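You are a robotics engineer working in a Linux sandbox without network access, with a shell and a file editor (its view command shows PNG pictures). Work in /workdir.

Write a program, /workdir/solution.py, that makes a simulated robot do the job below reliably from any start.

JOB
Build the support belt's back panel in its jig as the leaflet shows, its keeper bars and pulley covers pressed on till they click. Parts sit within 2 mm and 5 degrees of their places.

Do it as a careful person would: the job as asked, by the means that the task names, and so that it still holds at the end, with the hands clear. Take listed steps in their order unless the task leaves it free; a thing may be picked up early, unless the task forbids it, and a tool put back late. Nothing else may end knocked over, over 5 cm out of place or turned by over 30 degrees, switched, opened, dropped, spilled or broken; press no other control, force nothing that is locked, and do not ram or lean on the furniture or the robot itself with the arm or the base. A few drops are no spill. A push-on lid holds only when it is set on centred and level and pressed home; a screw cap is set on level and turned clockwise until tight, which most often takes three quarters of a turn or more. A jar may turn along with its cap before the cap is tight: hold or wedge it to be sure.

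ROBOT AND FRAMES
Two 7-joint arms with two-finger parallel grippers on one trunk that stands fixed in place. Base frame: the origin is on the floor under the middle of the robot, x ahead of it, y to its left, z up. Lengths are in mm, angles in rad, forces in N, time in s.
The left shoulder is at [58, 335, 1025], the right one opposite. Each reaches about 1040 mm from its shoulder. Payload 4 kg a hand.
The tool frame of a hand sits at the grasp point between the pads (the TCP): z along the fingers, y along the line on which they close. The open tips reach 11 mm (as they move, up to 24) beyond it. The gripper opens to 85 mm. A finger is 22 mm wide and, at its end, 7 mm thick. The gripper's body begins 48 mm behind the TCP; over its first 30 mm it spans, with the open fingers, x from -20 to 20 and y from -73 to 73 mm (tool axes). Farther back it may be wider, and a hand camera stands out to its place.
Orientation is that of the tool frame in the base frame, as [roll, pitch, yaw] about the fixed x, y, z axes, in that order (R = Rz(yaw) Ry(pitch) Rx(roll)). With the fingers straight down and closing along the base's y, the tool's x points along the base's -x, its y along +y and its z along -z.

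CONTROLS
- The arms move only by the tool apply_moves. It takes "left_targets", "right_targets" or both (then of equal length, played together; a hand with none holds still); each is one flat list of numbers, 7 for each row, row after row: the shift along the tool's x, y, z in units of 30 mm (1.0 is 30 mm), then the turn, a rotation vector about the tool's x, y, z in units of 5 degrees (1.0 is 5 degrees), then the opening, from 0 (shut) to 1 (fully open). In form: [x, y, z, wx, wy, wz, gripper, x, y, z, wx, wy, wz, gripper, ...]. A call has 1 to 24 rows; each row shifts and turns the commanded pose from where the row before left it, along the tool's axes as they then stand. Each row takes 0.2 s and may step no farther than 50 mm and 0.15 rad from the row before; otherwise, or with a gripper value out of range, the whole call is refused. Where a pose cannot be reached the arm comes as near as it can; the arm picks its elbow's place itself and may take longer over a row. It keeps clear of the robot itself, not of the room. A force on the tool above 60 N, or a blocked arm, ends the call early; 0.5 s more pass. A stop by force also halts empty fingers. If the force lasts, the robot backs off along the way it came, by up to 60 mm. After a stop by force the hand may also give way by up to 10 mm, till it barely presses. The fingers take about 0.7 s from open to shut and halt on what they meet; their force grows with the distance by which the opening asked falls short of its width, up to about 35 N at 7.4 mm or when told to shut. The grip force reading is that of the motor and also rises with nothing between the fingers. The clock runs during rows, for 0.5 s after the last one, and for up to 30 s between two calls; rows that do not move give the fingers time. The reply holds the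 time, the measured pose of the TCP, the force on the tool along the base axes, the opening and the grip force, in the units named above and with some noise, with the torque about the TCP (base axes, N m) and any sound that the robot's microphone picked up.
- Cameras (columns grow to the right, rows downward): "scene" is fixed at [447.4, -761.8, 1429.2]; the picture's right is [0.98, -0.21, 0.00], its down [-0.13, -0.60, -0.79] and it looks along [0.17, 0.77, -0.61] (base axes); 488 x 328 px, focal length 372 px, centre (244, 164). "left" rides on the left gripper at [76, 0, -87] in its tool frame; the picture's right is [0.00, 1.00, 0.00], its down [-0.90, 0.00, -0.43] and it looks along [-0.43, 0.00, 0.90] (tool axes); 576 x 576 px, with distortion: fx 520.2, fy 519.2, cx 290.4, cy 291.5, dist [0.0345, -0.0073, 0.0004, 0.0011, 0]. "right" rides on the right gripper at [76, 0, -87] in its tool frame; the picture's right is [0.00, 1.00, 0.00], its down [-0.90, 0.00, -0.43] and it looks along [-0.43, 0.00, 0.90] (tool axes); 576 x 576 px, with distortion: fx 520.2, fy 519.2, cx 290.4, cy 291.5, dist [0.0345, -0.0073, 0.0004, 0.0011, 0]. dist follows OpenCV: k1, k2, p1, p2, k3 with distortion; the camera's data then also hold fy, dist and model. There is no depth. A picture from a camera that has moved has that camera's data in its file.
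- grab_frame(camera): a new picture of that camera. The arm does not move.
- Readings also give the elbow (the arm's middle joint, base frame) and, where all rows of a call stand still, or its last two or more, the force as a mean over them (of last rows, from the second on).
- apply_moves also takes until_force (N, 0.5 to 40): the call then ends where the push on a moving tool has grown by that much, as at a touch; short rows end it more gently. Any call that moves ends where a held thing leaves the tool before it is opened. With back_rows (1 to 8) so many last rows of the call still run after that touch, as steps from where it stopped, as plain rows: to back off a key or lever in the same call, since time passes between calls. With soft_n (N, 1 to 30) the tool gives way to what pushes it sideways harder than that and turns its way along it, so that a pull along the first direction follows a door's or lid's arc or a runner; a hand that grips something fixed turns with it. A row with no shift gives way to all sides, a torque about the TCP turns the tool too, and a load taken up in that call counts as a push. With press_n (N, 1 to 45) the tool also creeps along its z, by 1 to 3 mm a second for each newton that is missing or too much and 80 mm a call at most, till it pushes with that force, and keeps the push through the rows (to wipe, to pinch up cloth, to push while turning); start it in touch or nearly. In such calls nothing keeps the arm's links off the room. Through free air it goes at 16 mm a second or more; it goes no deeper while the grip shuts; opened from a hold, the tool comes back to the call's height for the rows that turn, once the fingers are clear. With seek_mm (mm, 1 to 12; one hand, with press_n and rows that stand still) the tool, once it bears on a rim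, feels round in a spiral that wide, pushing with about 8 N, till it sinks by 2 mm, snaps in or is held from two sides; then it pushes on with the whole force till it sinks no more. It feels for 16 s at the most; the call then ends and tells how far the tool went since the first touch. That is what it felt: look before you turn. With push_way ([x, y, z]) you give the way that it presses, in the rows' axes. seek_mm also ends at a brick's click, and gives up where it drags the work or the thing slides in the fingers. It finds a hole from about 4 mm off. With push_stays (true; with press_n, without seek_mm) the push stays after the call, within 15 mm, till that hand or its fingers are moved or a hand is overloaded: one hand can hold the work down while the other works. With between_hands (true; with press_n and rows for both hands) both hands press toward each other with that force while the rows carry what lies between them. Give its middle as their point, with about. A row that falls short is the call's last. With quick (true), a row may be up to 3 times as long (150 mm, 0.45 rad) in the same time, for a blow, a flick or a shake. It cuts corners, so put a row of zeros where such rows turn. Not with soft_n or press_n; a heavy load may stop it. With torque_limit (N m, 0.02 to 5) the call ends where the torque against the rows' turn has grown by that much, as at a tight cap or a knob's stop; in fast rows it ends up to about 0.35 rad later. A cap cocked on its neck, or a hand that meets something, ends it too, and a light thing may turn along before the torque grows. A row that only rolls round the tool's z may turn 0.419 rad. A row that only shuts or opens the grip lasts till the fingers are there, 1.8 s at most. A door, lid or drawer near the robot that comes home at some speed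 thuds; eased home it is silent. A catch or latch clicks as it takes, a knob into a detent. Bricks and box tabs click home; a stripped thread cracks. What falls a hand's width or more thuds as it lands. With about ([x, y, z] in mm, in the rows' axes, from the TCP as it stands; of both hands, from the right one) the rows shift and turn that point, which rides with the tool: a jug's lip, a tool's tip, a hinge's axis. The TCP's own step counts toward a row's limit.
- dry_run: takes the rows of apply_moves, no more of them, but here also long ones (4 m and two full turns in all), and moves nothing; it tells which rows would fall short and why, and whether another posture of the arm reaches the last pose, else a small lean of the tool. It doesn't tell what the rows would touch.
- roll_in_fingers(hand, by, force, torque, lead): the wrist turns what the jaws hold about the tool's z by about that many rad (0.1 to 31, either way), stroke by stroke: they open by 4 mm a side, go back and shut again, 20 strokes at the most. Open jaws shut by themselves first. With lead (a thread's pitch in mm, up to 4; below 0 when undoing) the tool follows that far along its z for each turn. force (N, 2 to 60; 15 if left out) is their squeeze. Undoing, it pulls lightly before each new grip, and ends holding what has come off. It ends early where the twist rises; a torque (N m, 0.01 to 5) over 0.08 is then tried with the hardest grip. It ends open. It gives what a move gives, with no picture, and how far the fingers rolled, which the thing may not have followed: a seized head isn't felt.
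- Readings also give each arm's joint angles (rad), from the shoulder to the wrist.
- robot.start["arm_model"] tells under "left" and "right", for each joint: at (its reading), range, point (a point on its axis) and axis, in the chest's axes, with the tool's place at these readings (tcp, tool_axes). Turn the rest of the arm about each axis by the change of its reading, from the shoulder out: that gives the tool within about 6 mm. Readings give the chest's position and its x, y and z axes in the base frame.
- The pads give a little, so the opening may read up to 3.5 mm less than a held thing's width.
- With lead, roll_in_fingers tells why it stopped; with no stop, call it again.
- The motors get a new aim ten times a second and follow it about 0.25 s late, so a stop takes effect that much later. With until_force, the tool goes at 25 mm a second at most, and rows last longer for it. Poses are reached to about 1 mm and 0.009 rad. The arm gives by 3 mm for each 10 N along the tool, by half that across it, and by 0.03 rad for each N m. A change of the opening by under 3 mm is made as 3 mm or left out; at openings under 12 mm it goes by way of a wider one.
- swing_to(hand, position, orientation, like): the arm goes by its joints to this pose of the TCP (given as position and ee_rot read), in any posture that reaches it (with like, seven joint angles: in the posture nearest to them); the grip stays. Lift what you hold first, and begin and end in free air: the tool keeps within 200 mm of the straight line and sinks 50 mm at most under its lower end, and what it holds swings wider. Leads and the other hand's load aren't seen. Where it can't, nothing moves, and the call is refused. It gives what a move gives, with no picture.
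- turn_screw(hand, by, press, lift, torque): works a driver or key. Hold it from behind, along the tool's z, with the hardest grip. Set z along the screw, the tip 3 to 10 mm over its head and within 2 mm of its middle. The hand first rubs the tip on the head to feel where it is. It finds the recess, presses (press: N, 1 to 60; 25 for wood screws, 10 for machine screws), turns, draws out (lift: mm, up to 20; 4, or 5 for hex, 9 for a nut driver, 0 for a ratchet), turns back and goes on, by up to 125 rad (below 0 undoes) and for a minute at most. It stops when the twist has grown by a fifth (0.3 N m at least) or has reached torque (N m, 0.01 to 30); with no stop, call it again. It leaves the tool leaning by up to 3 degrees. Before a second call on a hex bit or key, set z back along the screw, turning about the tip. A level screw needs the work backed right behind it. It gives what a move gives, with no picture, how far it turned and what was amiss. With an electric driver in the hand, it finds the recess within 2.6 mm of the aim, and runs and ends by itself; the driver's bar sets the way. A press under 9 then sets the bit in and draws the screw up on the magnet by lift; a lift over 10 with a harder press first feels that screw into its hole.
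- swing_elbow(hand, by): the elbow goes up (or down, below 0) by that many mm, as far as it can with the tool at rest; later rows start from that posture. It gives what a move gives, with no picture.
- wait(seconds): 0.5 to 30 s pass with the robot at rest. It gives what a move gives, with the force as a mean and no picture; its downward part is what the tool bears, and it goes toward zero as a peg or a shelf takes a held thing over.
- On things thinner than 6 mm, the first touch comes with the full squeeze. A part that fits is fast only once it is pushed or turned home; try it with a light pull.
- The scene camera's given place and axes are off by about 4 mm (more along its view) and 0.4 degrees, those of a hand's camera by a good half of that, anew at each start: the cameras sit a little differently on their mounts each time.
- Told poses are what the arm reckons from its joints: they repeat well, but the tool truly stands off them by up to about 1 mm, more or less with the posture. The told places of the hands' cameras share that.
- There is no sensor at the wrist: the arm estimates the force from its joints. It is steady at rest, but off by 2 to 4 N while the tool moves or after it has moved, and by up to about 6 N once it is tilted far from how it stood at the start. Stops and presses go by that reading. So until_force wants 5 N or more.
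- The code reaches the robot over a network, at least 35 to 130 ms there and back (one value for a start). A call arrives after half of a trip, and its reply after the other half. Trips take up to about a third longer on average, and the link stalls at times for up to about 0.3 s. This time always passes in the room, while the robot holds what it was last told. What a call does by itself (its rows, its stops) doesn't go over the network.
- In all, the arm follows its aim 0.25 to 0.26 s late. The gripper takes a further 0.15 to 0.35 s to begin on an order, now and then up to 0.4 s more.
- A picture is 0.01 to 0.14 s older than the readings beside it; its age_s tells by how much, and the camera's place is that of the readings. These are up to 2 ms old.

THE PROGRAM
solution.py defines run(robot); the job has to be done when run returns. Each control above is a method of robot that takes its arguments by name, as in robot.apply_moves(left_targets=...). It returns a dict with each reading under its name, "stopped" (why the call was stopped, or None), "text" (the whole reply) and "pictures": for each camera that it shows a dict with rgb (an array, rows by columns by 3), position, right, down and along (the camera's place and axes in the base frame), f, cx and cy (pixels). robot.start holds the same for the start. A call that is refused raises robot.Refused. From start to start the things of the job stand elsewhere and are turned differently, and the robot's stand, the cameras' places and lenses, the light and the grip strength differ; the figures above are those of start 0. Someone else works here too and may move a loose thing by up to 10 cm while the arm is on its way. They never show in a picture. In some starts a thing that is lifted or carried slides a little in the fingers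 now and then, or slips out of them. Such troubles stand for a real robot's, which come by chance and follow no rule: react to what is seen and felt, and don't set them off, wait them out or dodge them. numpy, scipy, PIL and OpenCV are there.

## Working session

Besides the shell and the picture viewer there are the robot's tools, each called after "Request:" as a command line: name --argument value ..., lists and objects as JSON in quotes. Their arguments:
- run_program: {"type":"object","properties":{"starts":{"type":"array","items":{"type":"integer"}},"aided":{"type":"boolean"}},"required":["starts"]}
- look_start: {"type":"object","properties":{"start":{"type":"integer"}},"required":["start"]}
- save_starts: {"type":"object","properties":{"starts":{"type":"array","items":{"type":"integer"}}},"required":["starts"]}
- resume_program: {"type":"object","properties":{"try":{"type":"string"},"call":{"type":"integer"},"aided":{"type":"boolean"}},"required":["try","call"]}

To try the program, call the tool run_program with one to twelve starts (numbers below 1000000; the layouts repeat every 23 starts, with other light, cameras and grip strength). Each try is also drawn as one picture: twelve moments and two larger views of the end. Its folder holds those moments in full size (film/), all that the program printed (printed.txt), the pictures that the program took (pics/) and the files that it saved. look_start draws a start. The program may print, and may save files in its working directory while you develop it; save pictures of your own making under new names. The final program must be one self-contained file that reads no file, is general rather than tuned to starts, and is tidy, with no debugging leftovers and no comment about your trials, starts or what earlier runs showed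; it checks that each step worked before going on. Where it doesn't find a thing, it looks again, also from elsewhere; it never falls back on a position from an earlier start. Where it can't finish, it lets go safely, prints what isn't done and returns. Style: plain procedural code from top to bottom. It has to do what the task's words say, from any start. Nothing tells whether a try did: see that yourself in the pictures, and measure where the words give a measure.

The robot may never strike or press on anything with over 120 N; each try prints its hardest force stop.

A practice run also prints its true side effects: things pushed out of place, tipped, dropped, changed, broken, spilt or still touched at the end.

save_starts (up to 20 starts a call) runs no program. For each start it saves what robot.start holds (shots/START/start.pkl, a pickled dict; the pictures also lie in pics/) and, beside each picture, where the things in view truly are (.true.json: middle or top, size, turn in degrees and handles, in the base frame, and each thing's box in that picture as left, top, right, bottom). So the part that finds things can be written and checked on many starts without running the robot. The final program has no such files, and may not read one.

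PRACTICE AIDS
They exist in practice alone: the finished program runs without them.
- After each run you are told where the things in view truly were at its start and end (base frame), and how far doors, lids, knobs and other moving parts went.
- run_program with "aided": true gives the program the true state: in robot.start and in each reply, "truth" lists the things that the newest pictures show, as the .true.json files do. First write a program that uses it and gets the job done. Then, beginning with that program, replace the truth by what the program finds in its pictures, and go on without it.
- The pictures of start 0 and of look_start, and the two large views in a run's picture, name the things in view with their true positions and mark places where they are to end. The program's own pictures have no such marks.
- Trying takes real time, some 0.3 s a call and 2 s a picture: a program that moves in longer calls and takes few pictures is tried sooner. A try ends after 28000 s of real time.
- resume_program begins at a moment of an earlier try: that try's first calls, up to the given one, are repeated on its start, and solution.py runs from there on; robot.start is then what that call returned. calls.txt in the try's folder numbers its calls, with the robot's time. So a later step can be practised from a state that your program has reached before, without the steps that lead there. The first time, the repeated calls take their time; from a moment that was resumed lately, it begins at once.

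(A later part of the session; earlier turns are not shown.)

```bash
cd /workdir && wc -l src/*.py dev/*.py && cat src/a_core.py src/b_shapes.py
```

```text
  222 src/a_core.py
  145 src/b_shapes.py
  208 src/c_vision.py
  205 src/d_find.py
  178 src/e_plan.py
  248 src/f_handle.py
   88 src/g_job.py
   68 dev/ba.py
   32 dev/base.py
   15 dev/data.py
   33 dev/env.py
   53 dev/exp1.py
   30 dev/lib.py
   24 dev/m1.py
    9 dev/m2.py
   34 dev/m3.py
   17 dev/m4.py
   22 dev/q.py
   13 dev/q2.py
   15 dev/q3.py
    6 dev/sheet.py
   16 dev/t1.py
   39 dev/t2.py
   32 dev/t3.py
   16 dev/t4.py
   30 dev/t5.py
   34 dev/t6.py
   20 dev/t7.py
   46 dev/t8.py
   24 dev/tail.py
 1922 total
"""Builds the support belt's back panel in its jig: stays, keeper bars, pulleys, covers.

Lengths are in mm. Poses are 4x4 matrices in the base frame. A part's frame has its origin in the
middle of its underside, x along the part and z up. The jig's frame has its origin in the middle of
its underside, y along its long side and x away from the robot.
"""
import functools
import itertools

import cv2
import numpy as np
from scipy.spatial.transform import Rotation

# ---------------------------------------------------------------- the robot

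SHOULDER = {"left": np.array([60.0, 330.0, 1025.0]), "right": np.array([60.0, -330.0, 1025.0])}
SIDE = {"left": 1.0, "right": -1.0}
WRIST_TO_TCP = 309.5
REACH = 727.0                      # from the shoulder to the wrist
FULL_GAP = 85.2
PAD_HALF_WIDTH = 11.0
PAD_THICKNESS = 7.0
CAMERA_LEAN = 25.5                 # with the tool leaning by so much, its camera looks straight down
FINGERS_DOWN = np.diag([-1.0, 1.0, -1.0])
UP = np.array([0.0, 0.0, 1.0])

state = {}                         # what is known of the arms and of the bench


class Setback(Exception):
    """A step did not work out; it may be tried again."""


# ---------------------------------------------------------------- geometry

def pose(position=(0, 0, 0), rotation=None):
    matrix = np.eye(4)
    matrix[:3, 3] = position
    if rotation is not None:
        matrix[:3, :3] = rotation
    return matrix


def turn(axis, degrees):
    return Rotation.from_euler(axis, degrees, degrees=True).as_matrix()


def spin(vector):
    return cv2.Rodrigues(np.asarray(vector, float))[0]


def spin_vector(rotation):
    return Rotation.from_matrix(rotation).as_rotvec()


def inverse(frame):
    return pose(-frame[:3, :3].T @ frame[:3, 3], frame[:3, :3].T)


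def apply(frame, points):
    return np.asarray(points, float) @ frame[:3, :3].T + frame[:3, 3]


def shifted(frame, by):
    return pose(frame[:3, 3] + by, frame[:3, :3])


def unit(vectors):
    return vectors / np.maximum(np.linalg.norm(vectors, axis=-1, keepdims=True), 1e-9)


def bearing(vector):
    return np.degrees(np.arctan2(vector[1], vector[0]))


def wrapped(degrees, period=360.0):
    return (degrees + period / 2) % period - period / 2


def tilt(frame):
    return np.degrees(np.arccos(np.clip(frame[2, 2], -1, 1)))


def swing(start, end):
    """The shortest turn from one direction to another, as a rotation vector."""
    axis = np.cross(start, end)
    return unit(axis) * np.arctan2(np.linalg.norm(axis), start @ end)


def box_corners(x, y, z):
    return np.array([(a, b, c) for a in x for b in y for c in z], float)


def leaning(heading, lean, roll=0.0):
    """Tool axes with the camera toward `heading` and the fingers leaning that way, camera on top."""
    return turn("z", heading + 180) @ turn("y", lean) @ turn("x", roll) @ FINGERS_DOWN


def finger_length(gap):
    """How far the finger tips reach beyond the TCP; they swing on links of 57 mm."""
    return np.sqrt(57.0 ** 2 - (gap / 2 - 5.9) ** 2) - 32.8


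def wrist(tool):
    return tool[:3, 3] - WRIST_TO_TCP * tool[:3, 2]


def outward(hand, point):
    return bearing(point - SHOULDER[hand])


def swing_and_heading(hand, tool):
    """The tool's lean as a rotation vector, and its heading within the wrist's range."""
    lean = swing(-UP, tool[:3, 2])
    ahead = outward(hand, wrist(tool))
    return lean, ahead + wrapped(bearing(spin(-lean) @ tool[:3, 0]) - ahead)


def reachable(hand, tool, spare=0.0):
    distance = np.linalg.norm(wrist(tool) - SHOULDER[hand])
    twist = swing_and_heading(hand, tool)[1] - outward(hand, wrist(tool))
    return 300 < distance < REACH - spare and abs(twist) < 145


# ---------------------------------------------------------------- moving

def note(reply):
    """Keeps the readings of a reply, and whether a click was heard."""
    sounds = " ".join(line for line in reply.get("text", "").splitlines() if line.startswith("heard"))
    state["clicked"] |= "snap" in sounds or "click" in sounds
    state["clock"] = reply.get("clock")  #DEV
    if sounds: log("  ", sounds)  #DEV
    for hand in SIDE:
        arm = state[hand]
        axes = Rotation.from_euler("xyz", reply[hand + "_ee_rot"]).as_matrix()
        arm["tool"] = pose(reply[hand + "_position"], axes)
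        arm["gap"] = reply[hand + "_finger_gap"]
        arm["force"] = np.array(reply[hand + "_force"])
        arm["last_joint"] = np.degrees(reply[hand + "_joint angles"][6])


def wake(robot):
    state.clear()
    state.update(robot=robot, left={}, right={}, clicked=False, done=[])
    note(robot.start)
    for hand in SIDE:
        arm = state[hand]
        arm.update(aim=arm["tool"].copy(), opening=FULL_GAP, mount_error=np.eye(4), held=None, things=[])
        arm["mount"] = inverse(arm["tool"]) @ told_camera(robot.start["pictures"][hand])


def path_poses(hand, goals, step):
    """Poses along straight legs through the goals, turning the way that the wrist's range allows."""
    arm = state[hand]
    lean, heading = swing_and_heading(hand, arm["aim"])
    by_joint = outward(hand, wrist(arm["aim"])) - SIDE[hand] * arm["last_joint"]
    if abs(arm["last_joint"]) > 120:
        heading = by_joint + wrapped(heading - by_joint)
    start = np.r_[arm["aim"][:3, 3], lean, heading]
    poses = []
    for goal in goals:
        lean, heading = swing_and_heading(hand, goal)
        end = np.r_[goal[:3, 3], lean, heading]
        change = end - start
        angle = np.linalg.norm(change[3:6]) + abs(np.radians(change[6]))
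        count = int(np.ceil(max(np.linalg.norm(change[:3]) / step, angle / 0.14, 1)))
        for share in np.arange(1, count + 1) / count:
            now = start + change * share
            poses.append(pose(now[:3], spin(now[3:6]) @ leaning(now[6], 0)))
        start = end
    return poses


def move(hand, *goals, gap=None, step=40.0, rest=1, **options):
    """Moves the tool through the goals, or only its fingers; returns the reply."""
    arm = state[hand]
    if gap is not None:
        arm["opening"] = float(np.clip(gap, 0, FULL_GAP))
    poses = path_poses(hand, goals, step)
    poses += [poses[-1] if poses else arm["aim"]] * rest
    distance = np.linalg.norm(poses[-1][:3, 3] - arm["aim"][:3, 3])
    for first in range(0, len(poses), 24):
        rows = []
        for target in poses[first:first + 24]:
            change = inverse(arm["aim"]) @ target
            rows += [*change[:3, 3] / 30, *np.degrees(spin_vector(change[:3, :3])) / 5, arm["opening"] / FULL_GAP]
            arm["aim"] = target
        reply = state["robot"].apply_moves(**{hand + "_targets": [float(v) for v in rows]}, **options)
        note(reply)
        if reply["stopped"]:
            break
    if reply["stopped"] or np.linalg.norm(arm["tool"][:3, 3] - arm["aim"][:3, 3]) > 2.5: log("  move", hand, arm["tool"][:3, 3], "off", arm["tool"][:3, 3] - arm["aim"][:3, 3], (reply["stopped"] or "")[:90])  #DEV
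    follow_readings(hand, 1.0 if reply["stopped"] else min(0.25 + distance / 150, 0.8))
    return reply


def follow_readings(hand, share):
    """Draws the remembered commanded pose toward the measured one, which scatters about it."""
    arm = state[hand]
    shift = arm["tool"][:3, 3] - arm["aim"][:3, 3]
    twist = spin_vector(arm["tool"][:3, :3] @ arm["aim"][:3, :3].T)
    lost = np.linalg.norm(twist) > 0.03
    if lost or np.linalg.norm(shift) > 4:
        share = 1.0
    arm["aim"] = pose(arm["aim"][:3, 3] + share * shift, spin(twist * (1.0 if lost else 0.15)) @ arm["aim"][:3, :3])


def told_camera(picture):
    axes = np.stack([picture["right"], picture["down"], picture["along"]], axis=1)
    return pose(picture["position"], Rotation.from_matrix(axes).as_matrix())


def viewpoint(hand, target, distance, heading=None, lean=CAMERA_LEAN):
    """The tool pose whose camera looks at the target; it leans further where that is out of reach."""
    mount = state[hand]["mount"]
    heading = outward(hand, target) if heading is None else heading
    for more in np.arange(0, 31, 3):
        axes = leaning(heading, lean + more)
        tool = pose(target - axes @ (mount[:3, 3] + distance * mount[:3, 2]), axes)
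        if reachable(hand, tool):
            break
    return tool


# ---------------------------------------------------------------- the shapes of things
# A shape is a table of points on a thing's edges. Each row holds the point, the normals of the two
# faces that meet there, a mix of red, green and blue that is stronger on the thing than beside it,
# and the breadth of the second face. An edge whose second face has no breadth shows only from above.

AT, TOP, FLANK, TINT, WALL = slice(0, 3), slice(3, 6), slice(6, 9), slice(9, 12), 12
ANY = (0.0, 0.0, 0.0)
BRIGHT = (0.33, 0.34, 0.33)
DARK = (0.0, -1.0, 0.0)
WHITE = (0.4, -0.5, 0.9)
YELLOW = (0.4, 0.3, -0.7)
PURPLE = (0.4, -0.8, 0.4)
TEAL = (-0.8, 0.4, 0.4)
GREEN = (-0.8, 0.6, 0.0)
PALE_GREEN = (-0.9, 0.5, 0.4)
STRIP = 1.6                        # the thickness of a stay


def edge(start, end, top, flank, tint, wall, spacing=4.0):
    start, end = np.array(start, float), np.array(end, float)
    count = max(int(round(np.linalg.norm(end - start) / spacing)), 1)
    shares = (np.arange(count) + 0.5) / count
    return np.array([[*start + share * (end - start), *top, *flank, *tint, wall] for share in shares])


def rim(corners, height, tint, wall=0.0, spacing=4.0):
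    """The edges along a line of corners that runs anticlockwise round a level face."""
    rows = []
    for (ax, ay), (bx, by) in zip(corners, corners[1:]):
        flank = unit(np.array([by - ay, ax - bx, 0.0]))
        rows.append(edge((ax, ay, height), (bx, by, height), UP, flank, tint, wall, spacing))
        if wall:
            rows.append(edge((ax, ay, height - wall), (bx, by, height - wall), -UP, flank, tint, wall, spacing))
    return np.vstack(rows)


def rectangle(x0, x1, y0, y1):
    return [(x0, y0), (x1, y0), (x1, y1), (x0, y1), (x0, y0)]


def circle(x, y, radius, count):
    """Corners whose chords touch the circle; a count below zero makes it a hole."""
    angles = np.sign(count) * np.linspace(0, 2 * np.pi, abs(count) + 1)
    radius /= np.cos(np.pi / count)
    return list(zip(x + radius * np.cos(angles), y + radius * np.sin(angles)))


def mirrored(rows, *axes):
    for axis in axes:
        twin = rows.copy()
        twin[:, [axis, axis + 3, axis + 6]] *= -1
        rows = np.vstack([rows, twin])
    return rows


def plate_with_holes(length, width, height, tint, pitch, bore):
    body = rim(rectangle(-length / 2, length / 2, -width / 2, width / 2), height, tint, height, 3.0)
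    return np.vstack([body, mirrored(rim(circle(pitch, 0, bore / 2, -12), height, tint), 0)])


def arch(x):
    """The height of a stay's upper face at a place along it."""
    return np.interp(np.abs(x), (0, 8, 16, 24, 32, 40, 48, 57), (14.5, 14, 12.5, 10.4, 8.1, 6.1, 4.7, 3.8))


def stay_shape(width, tint):
    half = width / 2 - 0.4
    rows = [rim([(57.5, -half - 0.2), (75.2, -half - 0.2), (75.2, half + 0.2), (57.5, half + 0.2)], 3.1, tint, 3.1, 2.5)]
    for x in np.arange(0, 56, 4.0):
        start, end = np.array([x, half, arch(x)]), np.array([x + 4, half, arch(x + 4)])
        top = unit(np.cross(end - start, (0, 1, 0)))
        upper = edge(start, end, top, (0, 1, 0), ANY, STRIP)
        lower = edge(start - STRIP * top, end - STRIP * top, -top, (0, 1, 0), ANY, STRIP)
        rows.append(mirrored(np.vstack([upper, lower]), 1))
    return mirrored(np.vstack(rows), 0)


def pulley_shape():
    return np.vstack([rim(circle(0, 0, 12, 32), 9.5, WHITE, 9.0), rim(circle(0, 0, 3.3, -10), 10.0, WHITE)])


def shell_shape():
    outline = rim([(85.3, 0), (85.3, 36)], 13.4, DARK), rim([(82.85, 93.4), (52.3, 132.35)], 13.7, DARK)
    slit = rim([(0, 131.7), (24, 131.7)], 14.4, BRIGHT), rim([(24, 128.7), (0, 128.7)], 14.4, BRIGHT)
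    blocks = [rim(corners, 18.1, BRIGHT, spacing=3.0) for corners in (
        [(75, 9.05), (60.7, 9.05), (60.7, 0)],
        [(75, 46.5), (60.7, 46.5), (60.7, 29.05), (75, 29.05)],
        [(75, 81.6), (60.7, 81.6), (60.7, 61.6), (75, 61.6)])]
    return mirrored(np.vstack([*outline, *slit, *blocks]), 0, 1)


def jig_shape():
    plate = rim([(105, 0), (105, 152)], 9.3, GREEN, spacing=6.0), rim([(102, 154.9), (0, 154.9)], 9.4, GREEN, spacing=6.0)
    stops = (rim(rectangle(86, 97.7, 40.3, 79.8), 16.2, WHITE),
             rim([(0, 136.1), (29.7, 136.1), (29.7, 147.9), (0, 147.9)], 16.0, WHITE))
    return np.vstack([mirrored(np.vstack([*plate, *stops]), 0, 1), shell_shape()])


def board_shape(length, width):
    return rim(rectangle(-length / 2, length / 2, -width / 2, width / 2), 8.0, PALE_GREEN, 8.0, 8.0)


SIZE = {"wide stay": (150, 18, 15), "narrow stay": (150, 13, 15), "keeper bar": (164, 18, 9),
        "pulley": (24, 24, 9), "cover": (80, 32, 8), "stay board": (300, 230, 8), "pulley board": (280, 200, 8),
        "jig": (210, 310, 10)}
SHAPE = {"wide stay": stay_shape(18, WHITE), "narrow stay": stay_shape(13, YELLOW),
         "keeper bar": plate_with_holes(164, 18, 9, PURPLE, 73, 6.9), "pulley": pulley_shape(),
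         "cover": plate_with_holes(80, 32, 8, TEAL, 22, 5.8), "stay board": board_shape(300, 230),
         "pulley board": board_shape(280, 200), "jig": jig_shape(), "shell": shell_shape()}


def bodies_of(kind):
    """A thing as a few convex bodies, for keeping the fingers off it."""
    length, width, height = SIZE[kind]
    sides = (-width / 2, width / 2)
    if kind == "pulley":
        return [np.array([(x, y, z) for x, y in circle(0, 0, 12, 12) for z in (0, height)])]
    if kind in STAYS:
        cuts = (-75, -52, -38, -24, 24, 38, 52, 75)
        return [box_corners((a, b), sides, (0, arch(np.clip(0, a, b)) + 0.5)) for a, b in zip(cuts, cuts[1:])]
    bodies = [box_corners((-length / 2, length / 2), sides, (0, height))]
    if kind == "jig":
        quarter = [((0, 86), (0, 136), 14), ((61, 79), (0, 82), 18), ((66, 72), (70, 76), 26), ((19, 25), (105, 111), 31),
                   ((0, 4), (101, 115), 24), ((86, 98), (40, 80), 16), ((0, 30), (136, 148), 16)]
        bodies += [box_corners(x, y, (0, top)) * (a, b, 1) for x, y, top in quarter for a in (1, -1) for b in (1, -1)]
    return bodies


# ---------------------------------------------------------------- the job

STAYS = ("wide stay", "narrow stay")
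BOARD = {"left": "stay board", "right": "pulley board"}
KINDS = {"left": ("wide stay", "narrow stay", "keeper bar"), "right": ("pulley", "cover")}
CLICKS = ("keeper bar", "cover")
# The height in the jig at which a part first meets its slot, posts or pins.
ENTRY = {"wide stay": 18.0, "narrow stay": 18.0, "keeper bar": 26.0, "pulley": 31.0, "cover": 31.0}
# The leaflet's steps in their order: what goes where in the jig's frame.
STEPS = [("wide stay", pose((0, -19, 14))), ("wide stay", pose((0, 19, 14))),
         ("narrow stay", pose((0, -54, 14))), ("narrow stay", pose((0, 54, 14))),
         ("keeper bar", pose((69, 0, 18), turn("z", 90))), ("keeper bar", pose((-69, 0, 18), turn("z", 90))),
         ("pulley", pose((22, 108, 15))), ("pulley", pose((-22, 108, 15))),
         ("pulley", pose((22, -108, 15))), ("pulley", pose((-22, -108, 15))),
         ("cover", pose((0, 108, 24.5))), ("cover", pose((0, -108, 24.5)))]
```

```bash
cd /workdir && cat src/c_vision.py src/d_find.py
```

```text
# ---------------------------------------------------------------- seeing

def camera(view):
    return view["told"] @ state[view["hand"]]["mount_error"]


def project(view, points):
    """Where points of the base frame show in a view, in pixels."""
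    local = apply(inverse(camera(view)), points)
    depth = np.maximum(local[..., 2], 5.0)
    x, y = np.clip(local[..., 0] / depth, -1.5, 1.5), np.clip(local[..., 1] / depth, -1.5, 1.5)
    k1, k2, p1, p2, k3 = view["dist"]
    r2 = x * x + y * y
    gain = 1 + r2 * (k1 + r2 * (k2 + r2 * k3))
    bent = x * gain + 2 * p1 * x * y + p2 * (r2 + 2 * x * x), y * gain + p1 * (r2 + 2 * y * y) + 2 * p2 * x * y
    return np.stack(bent, axis=-1) * view["focal"] + view["centre"]


def lookup(image, pixels, outside=None):
    pixels = np.asarray(pixels, np.float32)
    border = cv2.BORDER_REPLICATE if outside is None else cv2.BORDER_CONSTANT
    return cv2.remap(image, pixels[..., 0], pixels[..., 1], cv2.INTER_LINEAR, borderMode=border, borderValue=outside or 0)


def blot(view, mask, corners):
    """Clears the mask where a convex body shows."""
    hull = cv2.convexHull(np.round(project(view, corners)).astype(np.int32))
    cv2.fillConvexPoly(mask, hull, 0)


def finger_bodies(gap):
    """Corners of the pads and their links in the tool frame, as convex bodies."""
    tip, half = finger_length(gap), gap / 2
    pad = box_corners((-11, 11), (half, half + PAD_THICKNESS), (tip - 37.5, tip))
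    back = np.vstack([box_corners((-8, 8), (half + 4, half + 14), (tip - 8,)),
                      box_corners((-14, 14), (half + 4, half + 22), (tip - 45,))])
    link = np.vstack([box_corners((-19, 19), (half - 1, half + 24), (tip - 42,)),
                      box_corners((-19, 19), (4, 68), (-62,))])
    return [body * (1, sign, 1) for body in (pad, back, link) for sign in (1, -1)]


def make_view(hand, picture):
    told = told_camera(picture)
    view = {"hand": hand, "told": told, "tool": told @ inverse(state[hand]["mount"]),
            "focal": np.array([picture["f"], picture.get("fy", picture["f"])]),
            "centre": np.array([picture["cx"], picture["cy"]]), "dist": picture.get("dist", np.zeros(5)),
            "image": cv2.GaussianBlur(picture["rgb"].astype(np.float32), (0, 0), 0.8)}
    clear = np.ones(picture["rgb"].shape[:2], np.uint8)
    for body in finger_bodies(state[hand]["gap"]):
        blot(view, clear, apply(view["tool"], body))
    view["clear"] = cv2.erode(clear, np.ones((11, 11), np.uint8), borderValue=0)
    return view


def look(hand):
    return make_view(hand, state["robot"].grab_frame(camera=hand)["pictures"][hand])


def shown_edges(view, shape, frame):
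    """The edge points that face a view: their rows of the shape, their pixels, normals and tints."""
    sight = apply(inverse(frame), camera(view)[:3, 3]) - shape[:, AT]
    scale = view["focal"][0] / np.sum(sight * sight, axis=1)
    top_pixels = np.sum(sight * shape[:, TOP], axis=1) * scale * 20.0
    wall_pixels = np.sum(sight * shape[:, FLANK], axis=1) * scale * shape[:, WALL]
    pixels = project(view, apply(frame, shape[:, AT]))
    along = project(view, apply(frame, shape[:, AT] + 0.5 * np.cross(shape[:, TOP], shape[:, FLANK]))) - pixels
    away = np.where((top_pixels > 4)[:, None], shape[:, FLANK], shape[:, TOP])
    normals = unit(along[:, ::-1] * (1, -1))
    normals *= np.sign(np.sum((project(view, apply(frame, shape[:, AT] + 0.5 * away)) - pixels) * normals, axis=1))[:, None]
    tints = np.where((np.minimum(top_pixels, wall_pixels) > 6)[:, None], 0.0, shape[:, TINT])
    shown = (np.maximum(top_pixels, wall_pixels) > 4) & (lookup(view["clear"], pixels[None], outside=0)[0] > 0)
    return shape[shown], pixels[shown], normals[shown], tints[shown]


def edge_offsets(view, pixels, normals, tints, reach):
    """How far along its normal each edge shows in the picture, and how plainly, from 0 to 1."""
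    steps = np.arange(-reach - 1.5, reach + 1.6, 0.5)
    lines = pixels[:, None] + normals[:, None] * steps[:, None]
    aside = normals[:, None, ::-1] * (1, -1)
    colours = sum(lookup(view["image"], lines + aside * by) for by in (-1.5, 0, 1.5)) / 3
    fall = colours[:, :-2] - colours[:, 2:]
    slope = np.where(tints.any(axis=1)[:, None], np.einsum("nsc,nc->ns", fall, tints), np.linalg.norm(fall, axis=2) * 0.5)
    before, middle, after = slope[:, :-2], slope[:, 1:-1], slope[:, 2:]
    peak = np.where((middle >= before) & (middle > after), np.maximum(middle, 0), 0)
    rows, best = np.arange(len(pixels)), np.argmax(np.sqrt(peak) * np.exp(-(steps[2:-2] / reach) ** 2), axis=1)
    bend = np.minimum(before - 2 * middle + after, -1e-6)[rows, best]
    offsets = steps[2:-2][best] + 0.25 * np.clip((before - after)[rows, best] / bend, -1, 1)
    return offsets, peak[rows, best] ** 2 / (peak[rows, best] ** 2 + 3.0 ** 2)


def pixel_rates(view, frame, points, pixels, normals):
    """How the edges move along their normals as the thing, and as the camera, shifts and turns."""
    places = apply(frame, points)
    rates = np.stack([np.sum((project(view, places + 0.01 * axis) - pixels) * normals, axis=1) / 0.01
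                      for axis in np.eye(3)], axis=1)
    on_thing, on_camera = rates @ frame[:3, :3], rates @ camera(view)[:3, :3]
    seen = apply(inverse(camera(view)), places)
    return np.hstack([on_thing, np.cross(points, on_thing)]), -np.hstack([on_camera, np.cross(seen, on_camera)])


def twist_of(frame):
    return np.r_[frame[:3, 3], spin_vector(frame[:3, :3])]


def firmness(spread):
    """Weights for shifts and turns that are expected within so many mm and degrees."""
    return 1 / np.r_[spread[:3], np.radians(spread[3:])] ** 2


def fit(shape, guess, views, spread, reaches=(9, 6, 4, 2.5, 2), calibrate=False):
    """Lays a shape's edges onto the views; returns its pose and the share of its edges that show.

    `spread` tells how far off the guess may be. Each view may be a little off its told place, and
    with `calibrate` the camera's seat on the hand is found as well.
    """
    frame, arm = guess.copy(), state[views[0]["hand"]]
    views = [dict(view) for view in views]
    told = [view["told"] for view in views]
    mount = firmness((2, 2, 6, 0.4, 0.4, 0.4) if calibrate else (1e-4,) * 6)
    jitter = firmness((0.25, 0.25, 0.25, 0.03, 0.03, 0.03) if len(views) > 1 else (1e-4,) * 6)
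    prior = np.concatenate([firmness(spread), mount, *[jitter] * len(views)])
    support = 0.0
    for reach in reaches:
        blocks, offsets, plainness = [], [], []
        for index, view in enumerate(views):
            rows, pixels, normals, tints = shown_edges(view, shape, frame)
            if len(rows):
                block = np.zeros((len(rows), len(prior)))
                block[:, :6], block[:, 6:12] = pixel_rates(view, frame, rows[:, AT], pixels, normals)
                block[:, 12 + 6 * index:18 + 6 * index] = block[:, 6:12]
                found = edge_offsets(view, pixels, normals, tints, reach)
                blocks.append(block), offsets.append(found[0]), plainness.append(found[1])
        if sum(map(len, blocks)) < 15:
            return frame, 0.0
        rates, offsets, plainness = np.vstack(blocks), np.concatenate(offsets), np.concatenate(plainness)
        drift = np.concatenate([twist_of(inverse(guess) @ frame), twist_of(arm["mount_error"]) * calibrate,
                                *[twist_of(inverse(start) @ view["told"]) for start, view in zip(told, views)]])
        change = np.zeros(len(prior))
        for leeway in reach * np.array([1.0, 0.6, 0.4, 0.3, 0.3]):
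            weights = plainness / (1 + ((offsets - rates @ change) / leeway) ** 2) ** 2 / (0.4 * reach) ** 2
            change = np.linalg.solve((rates.T * weights) @ rates + np.diag(prior), rates.T @ (weights * offsets) - prior * drift)
        nudges = [pose(part[:3], spin(part[3:])) for part in change.reshape(-1, 6)]
        frame = frame @ nudges[0]
        if calibrate:
            arm["mount_error"] = arm["mount_error"] @ nudges[1]
        for view, nudge in zip(views, nudges[2:]):
            view["told"] = view["told"] @ nudge
        support = np.mean(plainness * np.exp(-((offsets - rates @ change) / 1.2) ** 2))
    return frame, support


def edge_strengths(view, grid, height, tint, cell):
    """For 24 directions, how plainly an edge shows near each point of a level grid, from 0 to 255."""
    pixels = project(view, np.dstack([*grid, np.full(grid[0].shape, height)]))
    blur = 0.5 * cell * view["focal"][0] / (camera(view)[2, 3] - height)
    level = lookup(cv2.GaussianBlur(view["image"], (0, 0), blur), pixels)
    level = (level @ np.array(tint, np.float32))[..., None] if any(tint) else level * np.float32(0.5)
    fall_x, fall_y = (-slope for slope in np.gradient(level, axis=(0, 1)))
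    total = np.sum(fall_x ** 2 + fall_y ** 2, axis=2) + 3.5 ** 2
    hidden = lookup(view["clear"], pixels, outside=0) == 0
    strengths = []
    for angle in np.radians(np.arange(0, 360, 15)):
        fall = fall_x * np.float32(np.cos(angle)) + fall_y * np.float32(np.sin(angle))
        share = np.sum((np.maximum(fall, 0) if any(tint) else fall) ** 2, axis=2) / total
        strength = cv2.dilate((255 * share ** 2).astype(np.uint8), np.ones((2, 2), np.uint8))
        strengths.append(np.where(hidden, np.uint8(60), strength))
    return strengths


def propose(view, shape, resting, count, headings=(-90, 90), near=None, within=330.0):
    """The likeliest poses of a shape that lies on a level face as `resting` does, best first."""
    points = apply(resting, shape[:, AT])
    top, flank = shape[:, TOP] @ resting[:3, :3].T, shape[:, FLANK] @ resting[:3, :3].T
    upper = np.flatnonzero(np.maximum(top[:, 2], flank[:, 2]) > 0.7)
    upper = upper[np.linspace(0, len(upper) - 1, min(len(upper), 90)).astype(int)]
    normals = np.where((top[:, 2] > 0.7)[:, None], flank, top)[upper]
    points, tints = points[upper], [tuple(tint) for tint in shape[upper, TINT]]
    radius = np.linalg.norm(points[:, :2], axis=1).max()
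    cell = max(radius / 55, 1.0)
    if near is None:
        eye = camera(view)
        near = eye[:3, 3] + eye[:3, 2] * (resting[2, 3] - eye[2, 3]) / eye[2, 2]
    inner, border = int(within / cell), int(radius / cell) + 2
    steps = np.arange(-inner - border, inner + border + 1) * cell
    grid = np.meshgrid(near[0] + steps, near[1] + steps, indexing="ij")
    lowest = points[:, 2].min()
    layers = [(lowest + 4 * round((z - lowest) / 4), tint) for z, tint in zip(points[:, 2], tints)]
    strengths = {layer: edge_strengths(view, grid, *layer, cell) for layer in set(layers)}
    size = 2 * inner + 1
    best, best_heading = np.zeros((size, size), np.uint16), np.zeros((size, size))
    for heading in np.arange(*headings, np.degrees(1.6 * cell / radius)):
        rotation = turn("z", heading)
        corners = np.round(points @ rotation.T / cell).astype(int) + border
        directions = np.round(bearing((normals @ rotation.T).T) / 15).astype(int) % 24
        score = np.zeros((size, size), np.uint16)
        for (i, j, _), direction, layer in zip(corners, directions, layers):
            score += strengths[layer][direction][i:i + size, j:j + size]
        best_heading[score > best] = heading
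        best = np.maximum(best, score)
    found = []
    for _ in range(count):
        i, j = np.unravel_index(np.argmax(best), best.shape)
        place = near[0] + (i - inner) * cell, near[1] + (j - inner) * cell, 0
        found.append((pose(place, turn("z", best_heading[i, j])) @ resting, best[i, j] / 255 / len(points)))
        cv2.ellipse(best, (int(j), int(i)), (int(0.6 * radius / cell) + 6, int(10 / cell) + 2), 90 - best_heading[i, j], 0, 360, 0, -1)
    return found


# ---------------------------------------------------------------- finding things

LEVEL = 0.01                       # a spread in degrees that keeps a fit level
BENCH_MIDDLE = np.array([720.0, 0.0, 740.0])       # where the search for the jig begins


def upright(frame):
    """The same level pose, with x pointing away from the robot."""
    return pose(frame[:3, 3], turn("z", wrapped(bearing(frame[:3, 0]), 180)))


def middle(kind, frame):
    return apply(frame, (0, 0, SIZE[kind][2] / 2))


def blot_held(view):
    """Hides what the hand holds from the search for other things."""
    held = state[view["hand"]]["held"]
    view = dict(view, clear=view["clear"].copy())
    if held:
        length, width, height = SIZE[held["kind"]]
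        corners = box_corners((-length / 2 - 3, length / 2 + 3), (-width / 2 - 2, width / 2 + 2), (0, height))
        blot(view, view["clear"], apply(view["tool"] @ held["pose"], corners))
    return view


def find_jig(hand, around, heights):
    """Searches the bench for the jig from above, from one place after another."""
    for aside in ((0, 0), (-80, 160), (-80, -160), (60, 0), (-80, 320 * SIDE[hand])):
        move(hand, viewpoint(hand, around + (*aside, 0), 450))
        view = blot_held(look(hand))
        found = [propose(view, SHAPE["jig"], pose((0, 0, height)), 1)[0] for height in heights]
        guess, score = max(found, key=lambda entry: entry[1])
        jig, support = fit(SHAPE["jig"], guess, [view], (10, 10, 20, LEVEL, LEVEL, 3))
        if score > 0.5 and support > 0.5:
            return upright(jig), view
    raise Setback("the jig was not found")


def shell_in(views, spread=2.0):
    """The pose of the shell, which has play in the jig, or None if it is not where it was."""
    arm = state[views[0]["hand"]]
    views = [blot_held(view) for view in views]
    for view in views:
        for kind, seat in state["done"]:
            for body in bodies_of(kind):
                blot(view, view["clear"], apply(arm["jig"] @ seat, body * (1.02, 1.15, 1)))
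    guess = upright(pose((*arm["jig"][:2, 3], arm["table"]), arm["jig"][:3, :3]))
    jig, support = fit(SHAPE["jig"], guess, views, (spread, spread, 0.6, 0.1, 0.1, spread / 2), (6 * spread, 4 * spread, 5, 3))
    shell, shell_support = fit(SHAPE["shell"], jig, views, (1, 1, 0.5, 0.1, 0.1, 0.5), (5, 3, 2.5, 2))
    if max(support, shell_support) < 0.5:
        return None
    arm["jig"] = shell
    return shell


def refind_jig(hand):
    arm = state[hand]
    arm["jig"] = find_jig(hand, arm["jig"][:3, 3], [arm["table"]])[0]
    arm["jig"][2, 3] = arm["table"]


def coloured_right(kind, view, frame):
    """Whether a part's upper face has the colour of its kind; a stay's is told by its tips."""
    length, width, _ = SIZE[kind]
    spots = [(a * length * (0.44 if kind in STAYS else 0.3), b * width * 0.15, 3 if kind in STAYS else 8.5)
             for a in (-1.08, -0.92, 0.92, 1.08) for b in (-1, 1)]
    if tilt(frame) > 60:
        spots = [(x, np.sign(frame[2, 1]) * width / 2, z / 2) for x, _, z in spots]
    pixels = project(view, apply(frame, spots))[None]
    colours = lookup(view["image"], pixels)[0][lookup(view["clear"], pixels, outside=0)[0] > 0]
    if not len(colours):
        return False
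    colour = np.median(colours, axis=0)
    hue = colour / max(colour.mean(), 1)
    if kind in ("wide stay", "pulley"):
        return np.ptp(hue) < 0.3 and colour.mean() > 100
    return hue @ {"narrow stay": YELLOW, "keeper bar": PURPLE, "cover": TEAL}[kind] > (0.12 if kind == "keeper bar" else 0.22)


def lying(kind, level, on_side):
    """How a part rests on a level, and the headings that look different."""
    _, width, height = SIZE[kind]
    if on_side:
        return pose((0, height / 2, level + width / 2), turn("x", 90)), (0, 360)
    return pose((0, 0, level)), (0, 1) if kind == "pulley" else (-90, 90)


def shape_of(kind, frame):
    """The edges by which a part is seen: of one that lies on its side, those of the upper side."""
    if tilt(frame) < 60:
        return SHAPE[kind]
    rows = SHAPE[kind][SHAPE[kind][:, FLANK] @ frame[2, :3] > 0.7]
    return np.column_stack([rows[:, AT], rows[:, FLANK], rows[:, TOP], rows[:, TINT], np.zeros(len(rows))])


def is_mounted(hand, kind, frame):
    for done_kind, seat in state["done"]:
        offset = apply(inverse(state[hand]["jig"] @ seat), middle(kind, frame))
        if (done_kind == kind or kind in STAYS and done_kind in STAYS) and np.hypot(offset[0] / 4, offset[1]) < 9:
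            return True
    return False


def survey(hand, target):
    """Looks down on the bench and notes the board and the loose parts there; returns those that show."""
    arm = state[hand]
    move(hand, viewpoint(hand, target, 520, 0), gap=FULL_GAP)
    view = look(hand)
    found = []
    for kind in KINDS[hand]:
        for on_side in (False, True) if kind != "pulley" else (False,):
            resting, headings = lying(kind, arm["table"] + (4 if on_side else 8), on_side)
            for guess, score in propose(view, SHAPE[kind], resting, 8 if kind == "pulley" else 5, headings):
                frame, support = fit(shape_of(kind, guess), guess, [view], (3, 3, 2, 3, 1, 3), (4, 3, 2))
                if score > 0.55 and coloured_right(kind, view, frame) and not is_mounted(hand, kind, frame):
                    found.append({"kind": kind, "pose": frame, "score": (score + support) / 2 - 0.1 * on_side})
    things = []
    for thing in sorted(found, key=lambda entry: -entry["score"]):
        if thing["score"] > 0.5 and not any(overlap(thing, other) for other in things):
            things.append(thing)
    guess, score = propose(view, SHAPE[BOARD[hand]], pose((0, 0, arm["table"])), 1, near=target, within=150)[0]
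    if score > 0.6 and np.linalg.norm((guess - arm["jig"])[:2, 3]) > 190:
        arm["board"] = fit(SHAPE[BOARD[hand]], guess, [view], (5, 5, 0.3, LEVEL, LEVEL, 2))[0]
    unseen = [thing for thing in arm["things"] if not any(overlap(thing, other) for other in things)
              and not lookup(view["clear"], project(view, apply(thing["pose"], SHAPE[thing["kind"]][:, AT]))[None], 0).all()]
    arm["things"] = things + unseen
    return things


def overlap(thing, other):
    """Whether two sightings lie along each other so closely that they are of one thing."""
    length, width, _ = SIZE[other["kind"]]
    offset = middle(thing["kind"], thing["pose"]) - middle(other["kind"], other["pose"])
    along, across, _ = np.abs(offset @ turn("z", bearing(other["pose"][:3, 0])))
    parallel = other["kind"] == "pulley" or abs(thing["pose"][:3, 0] @ other["pose"][:3, 0]) > 0.9
    return parallel and along < 0.7 * length and across < width / 2 + 7


def two_views(hand, kind, frame):
    """Two close views of a part, from either side of it."""
    target = middle(kind, frame)
    across = bearing(frame[:3, 0]) if kind != "pulley" else outward(hand, target)
    views = []
    for sign in (1, -1):
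        aside = sign * 40 * turn("z", across)[:, 1]
        move(hand, viewpoint(hand, target + aside, 200 + SIZE[kind][0] / 4), gap=FULL_GAP)
        views.append(look(hand))
    return views


def measure(views, kind, rough, within=14.0):
    """The exact pose of a part that is roughly known, tilted or not, and how well it fits."""
    length, _, height = SIZE[kind]
    on_side = tilt(rough) > 60
    table, near = state[views[0]["hand"]]["table"], middle(kind, rough)
    heading = bearing(rough[:3, 0]) + 180 * (on_side and rough[2, 1] < 0)
    found = []
    for level in table + np.array([0, 8, 16, 26]):
        resting, headings = lying(kind, level, on_side)
        headings = headings if kind == "pulley" else (heading - 9, heading + 9)
        found += propose(views[0], SHAPE[kind], resting, 1, headings, near, within)
    pitch = np.degrees(np.arcsin(min(13 / length, 0.55)))
    tilts = [(0, 0)] + [(roll, slope) for roll in (0, 32, -32) for slope in (0, pitch, -pitch) if roll or slope]
    centre = pose((0, 0, height / 2))
    fits = []
    for rank, (guess, _) in enumerate(sorted(found, key=lambda entry: -entry[1])):
        for angles in tilts if rank < 2 and not on_side else tilts[:1]:
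            start = guess @ centre @ pose(rotation=turn("xy", angles)) @ inverse(centre)
            fits.append(fit(shape_of(kind, start), start, views, (4, 4, 5, 2 if on_side else 15, 15, 5)))
            if fits[-1][1] > 0.82:
                return fits[-1]
    return max(fits, key=lambda entry: entry[1])


def settled(hand, kind, frame):
    """A part that is seen to lie flat on the table or on a board lies exactly so."""
    length, _, height = SIZE[kind]
    for level in state[hand]["table"] + np.array([0.0, 8.0]):
        if tilt(frame) < 4 and abs(frame[2, 0]) * length < 2 and abs(frame[2, 3] - level) < 3:
            return pose((*apply(frame, (0, 0, height))[:2], level), turn("z", bearing(frame[:3, 0])))
    return frame


def inspect(hand, part):
    """Measures a part and its neighbours from close by; tells whether it really is there."""
    arm = state[hand]
    views = two_views(hand, part["kind"], part["pose"])
    frame, support = measure(views, part["kind"], part["pose"])
    if support < 0.58 or not -4 < middle(part["kind"], frame)[2] - arm["table"] < 50:
        return False
    part["pose"] = settled(hand, part["kind"], frame)
    for thing in arm["things"]:
        reach = 60 + (SIZE[thing["kind"]][0] + SIZE[part["kind"]][0]) / 4
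        if thing is not part and np.linalg.norm((thing["pose"] - frame)[:2, 3]) < reach:
            better, support = measure(views, thing["kind"], thing["pose"], 8.0)
            if support > 0.65:
                thing["pose"] = better
    if "board" in arm:
        board, support = fit(SHAPE[BOARD[hand]], arm["board"], views, (1.5, 1.5, 0.3, LEVEL, LEVEL, 0.5), (6, 4, 3))
        if support > 0.6:
            arm["board"] = board
    return coloured_right(part["kind"], views[0], frame) or coloured_right(part["kind"], views[1], frame)
```

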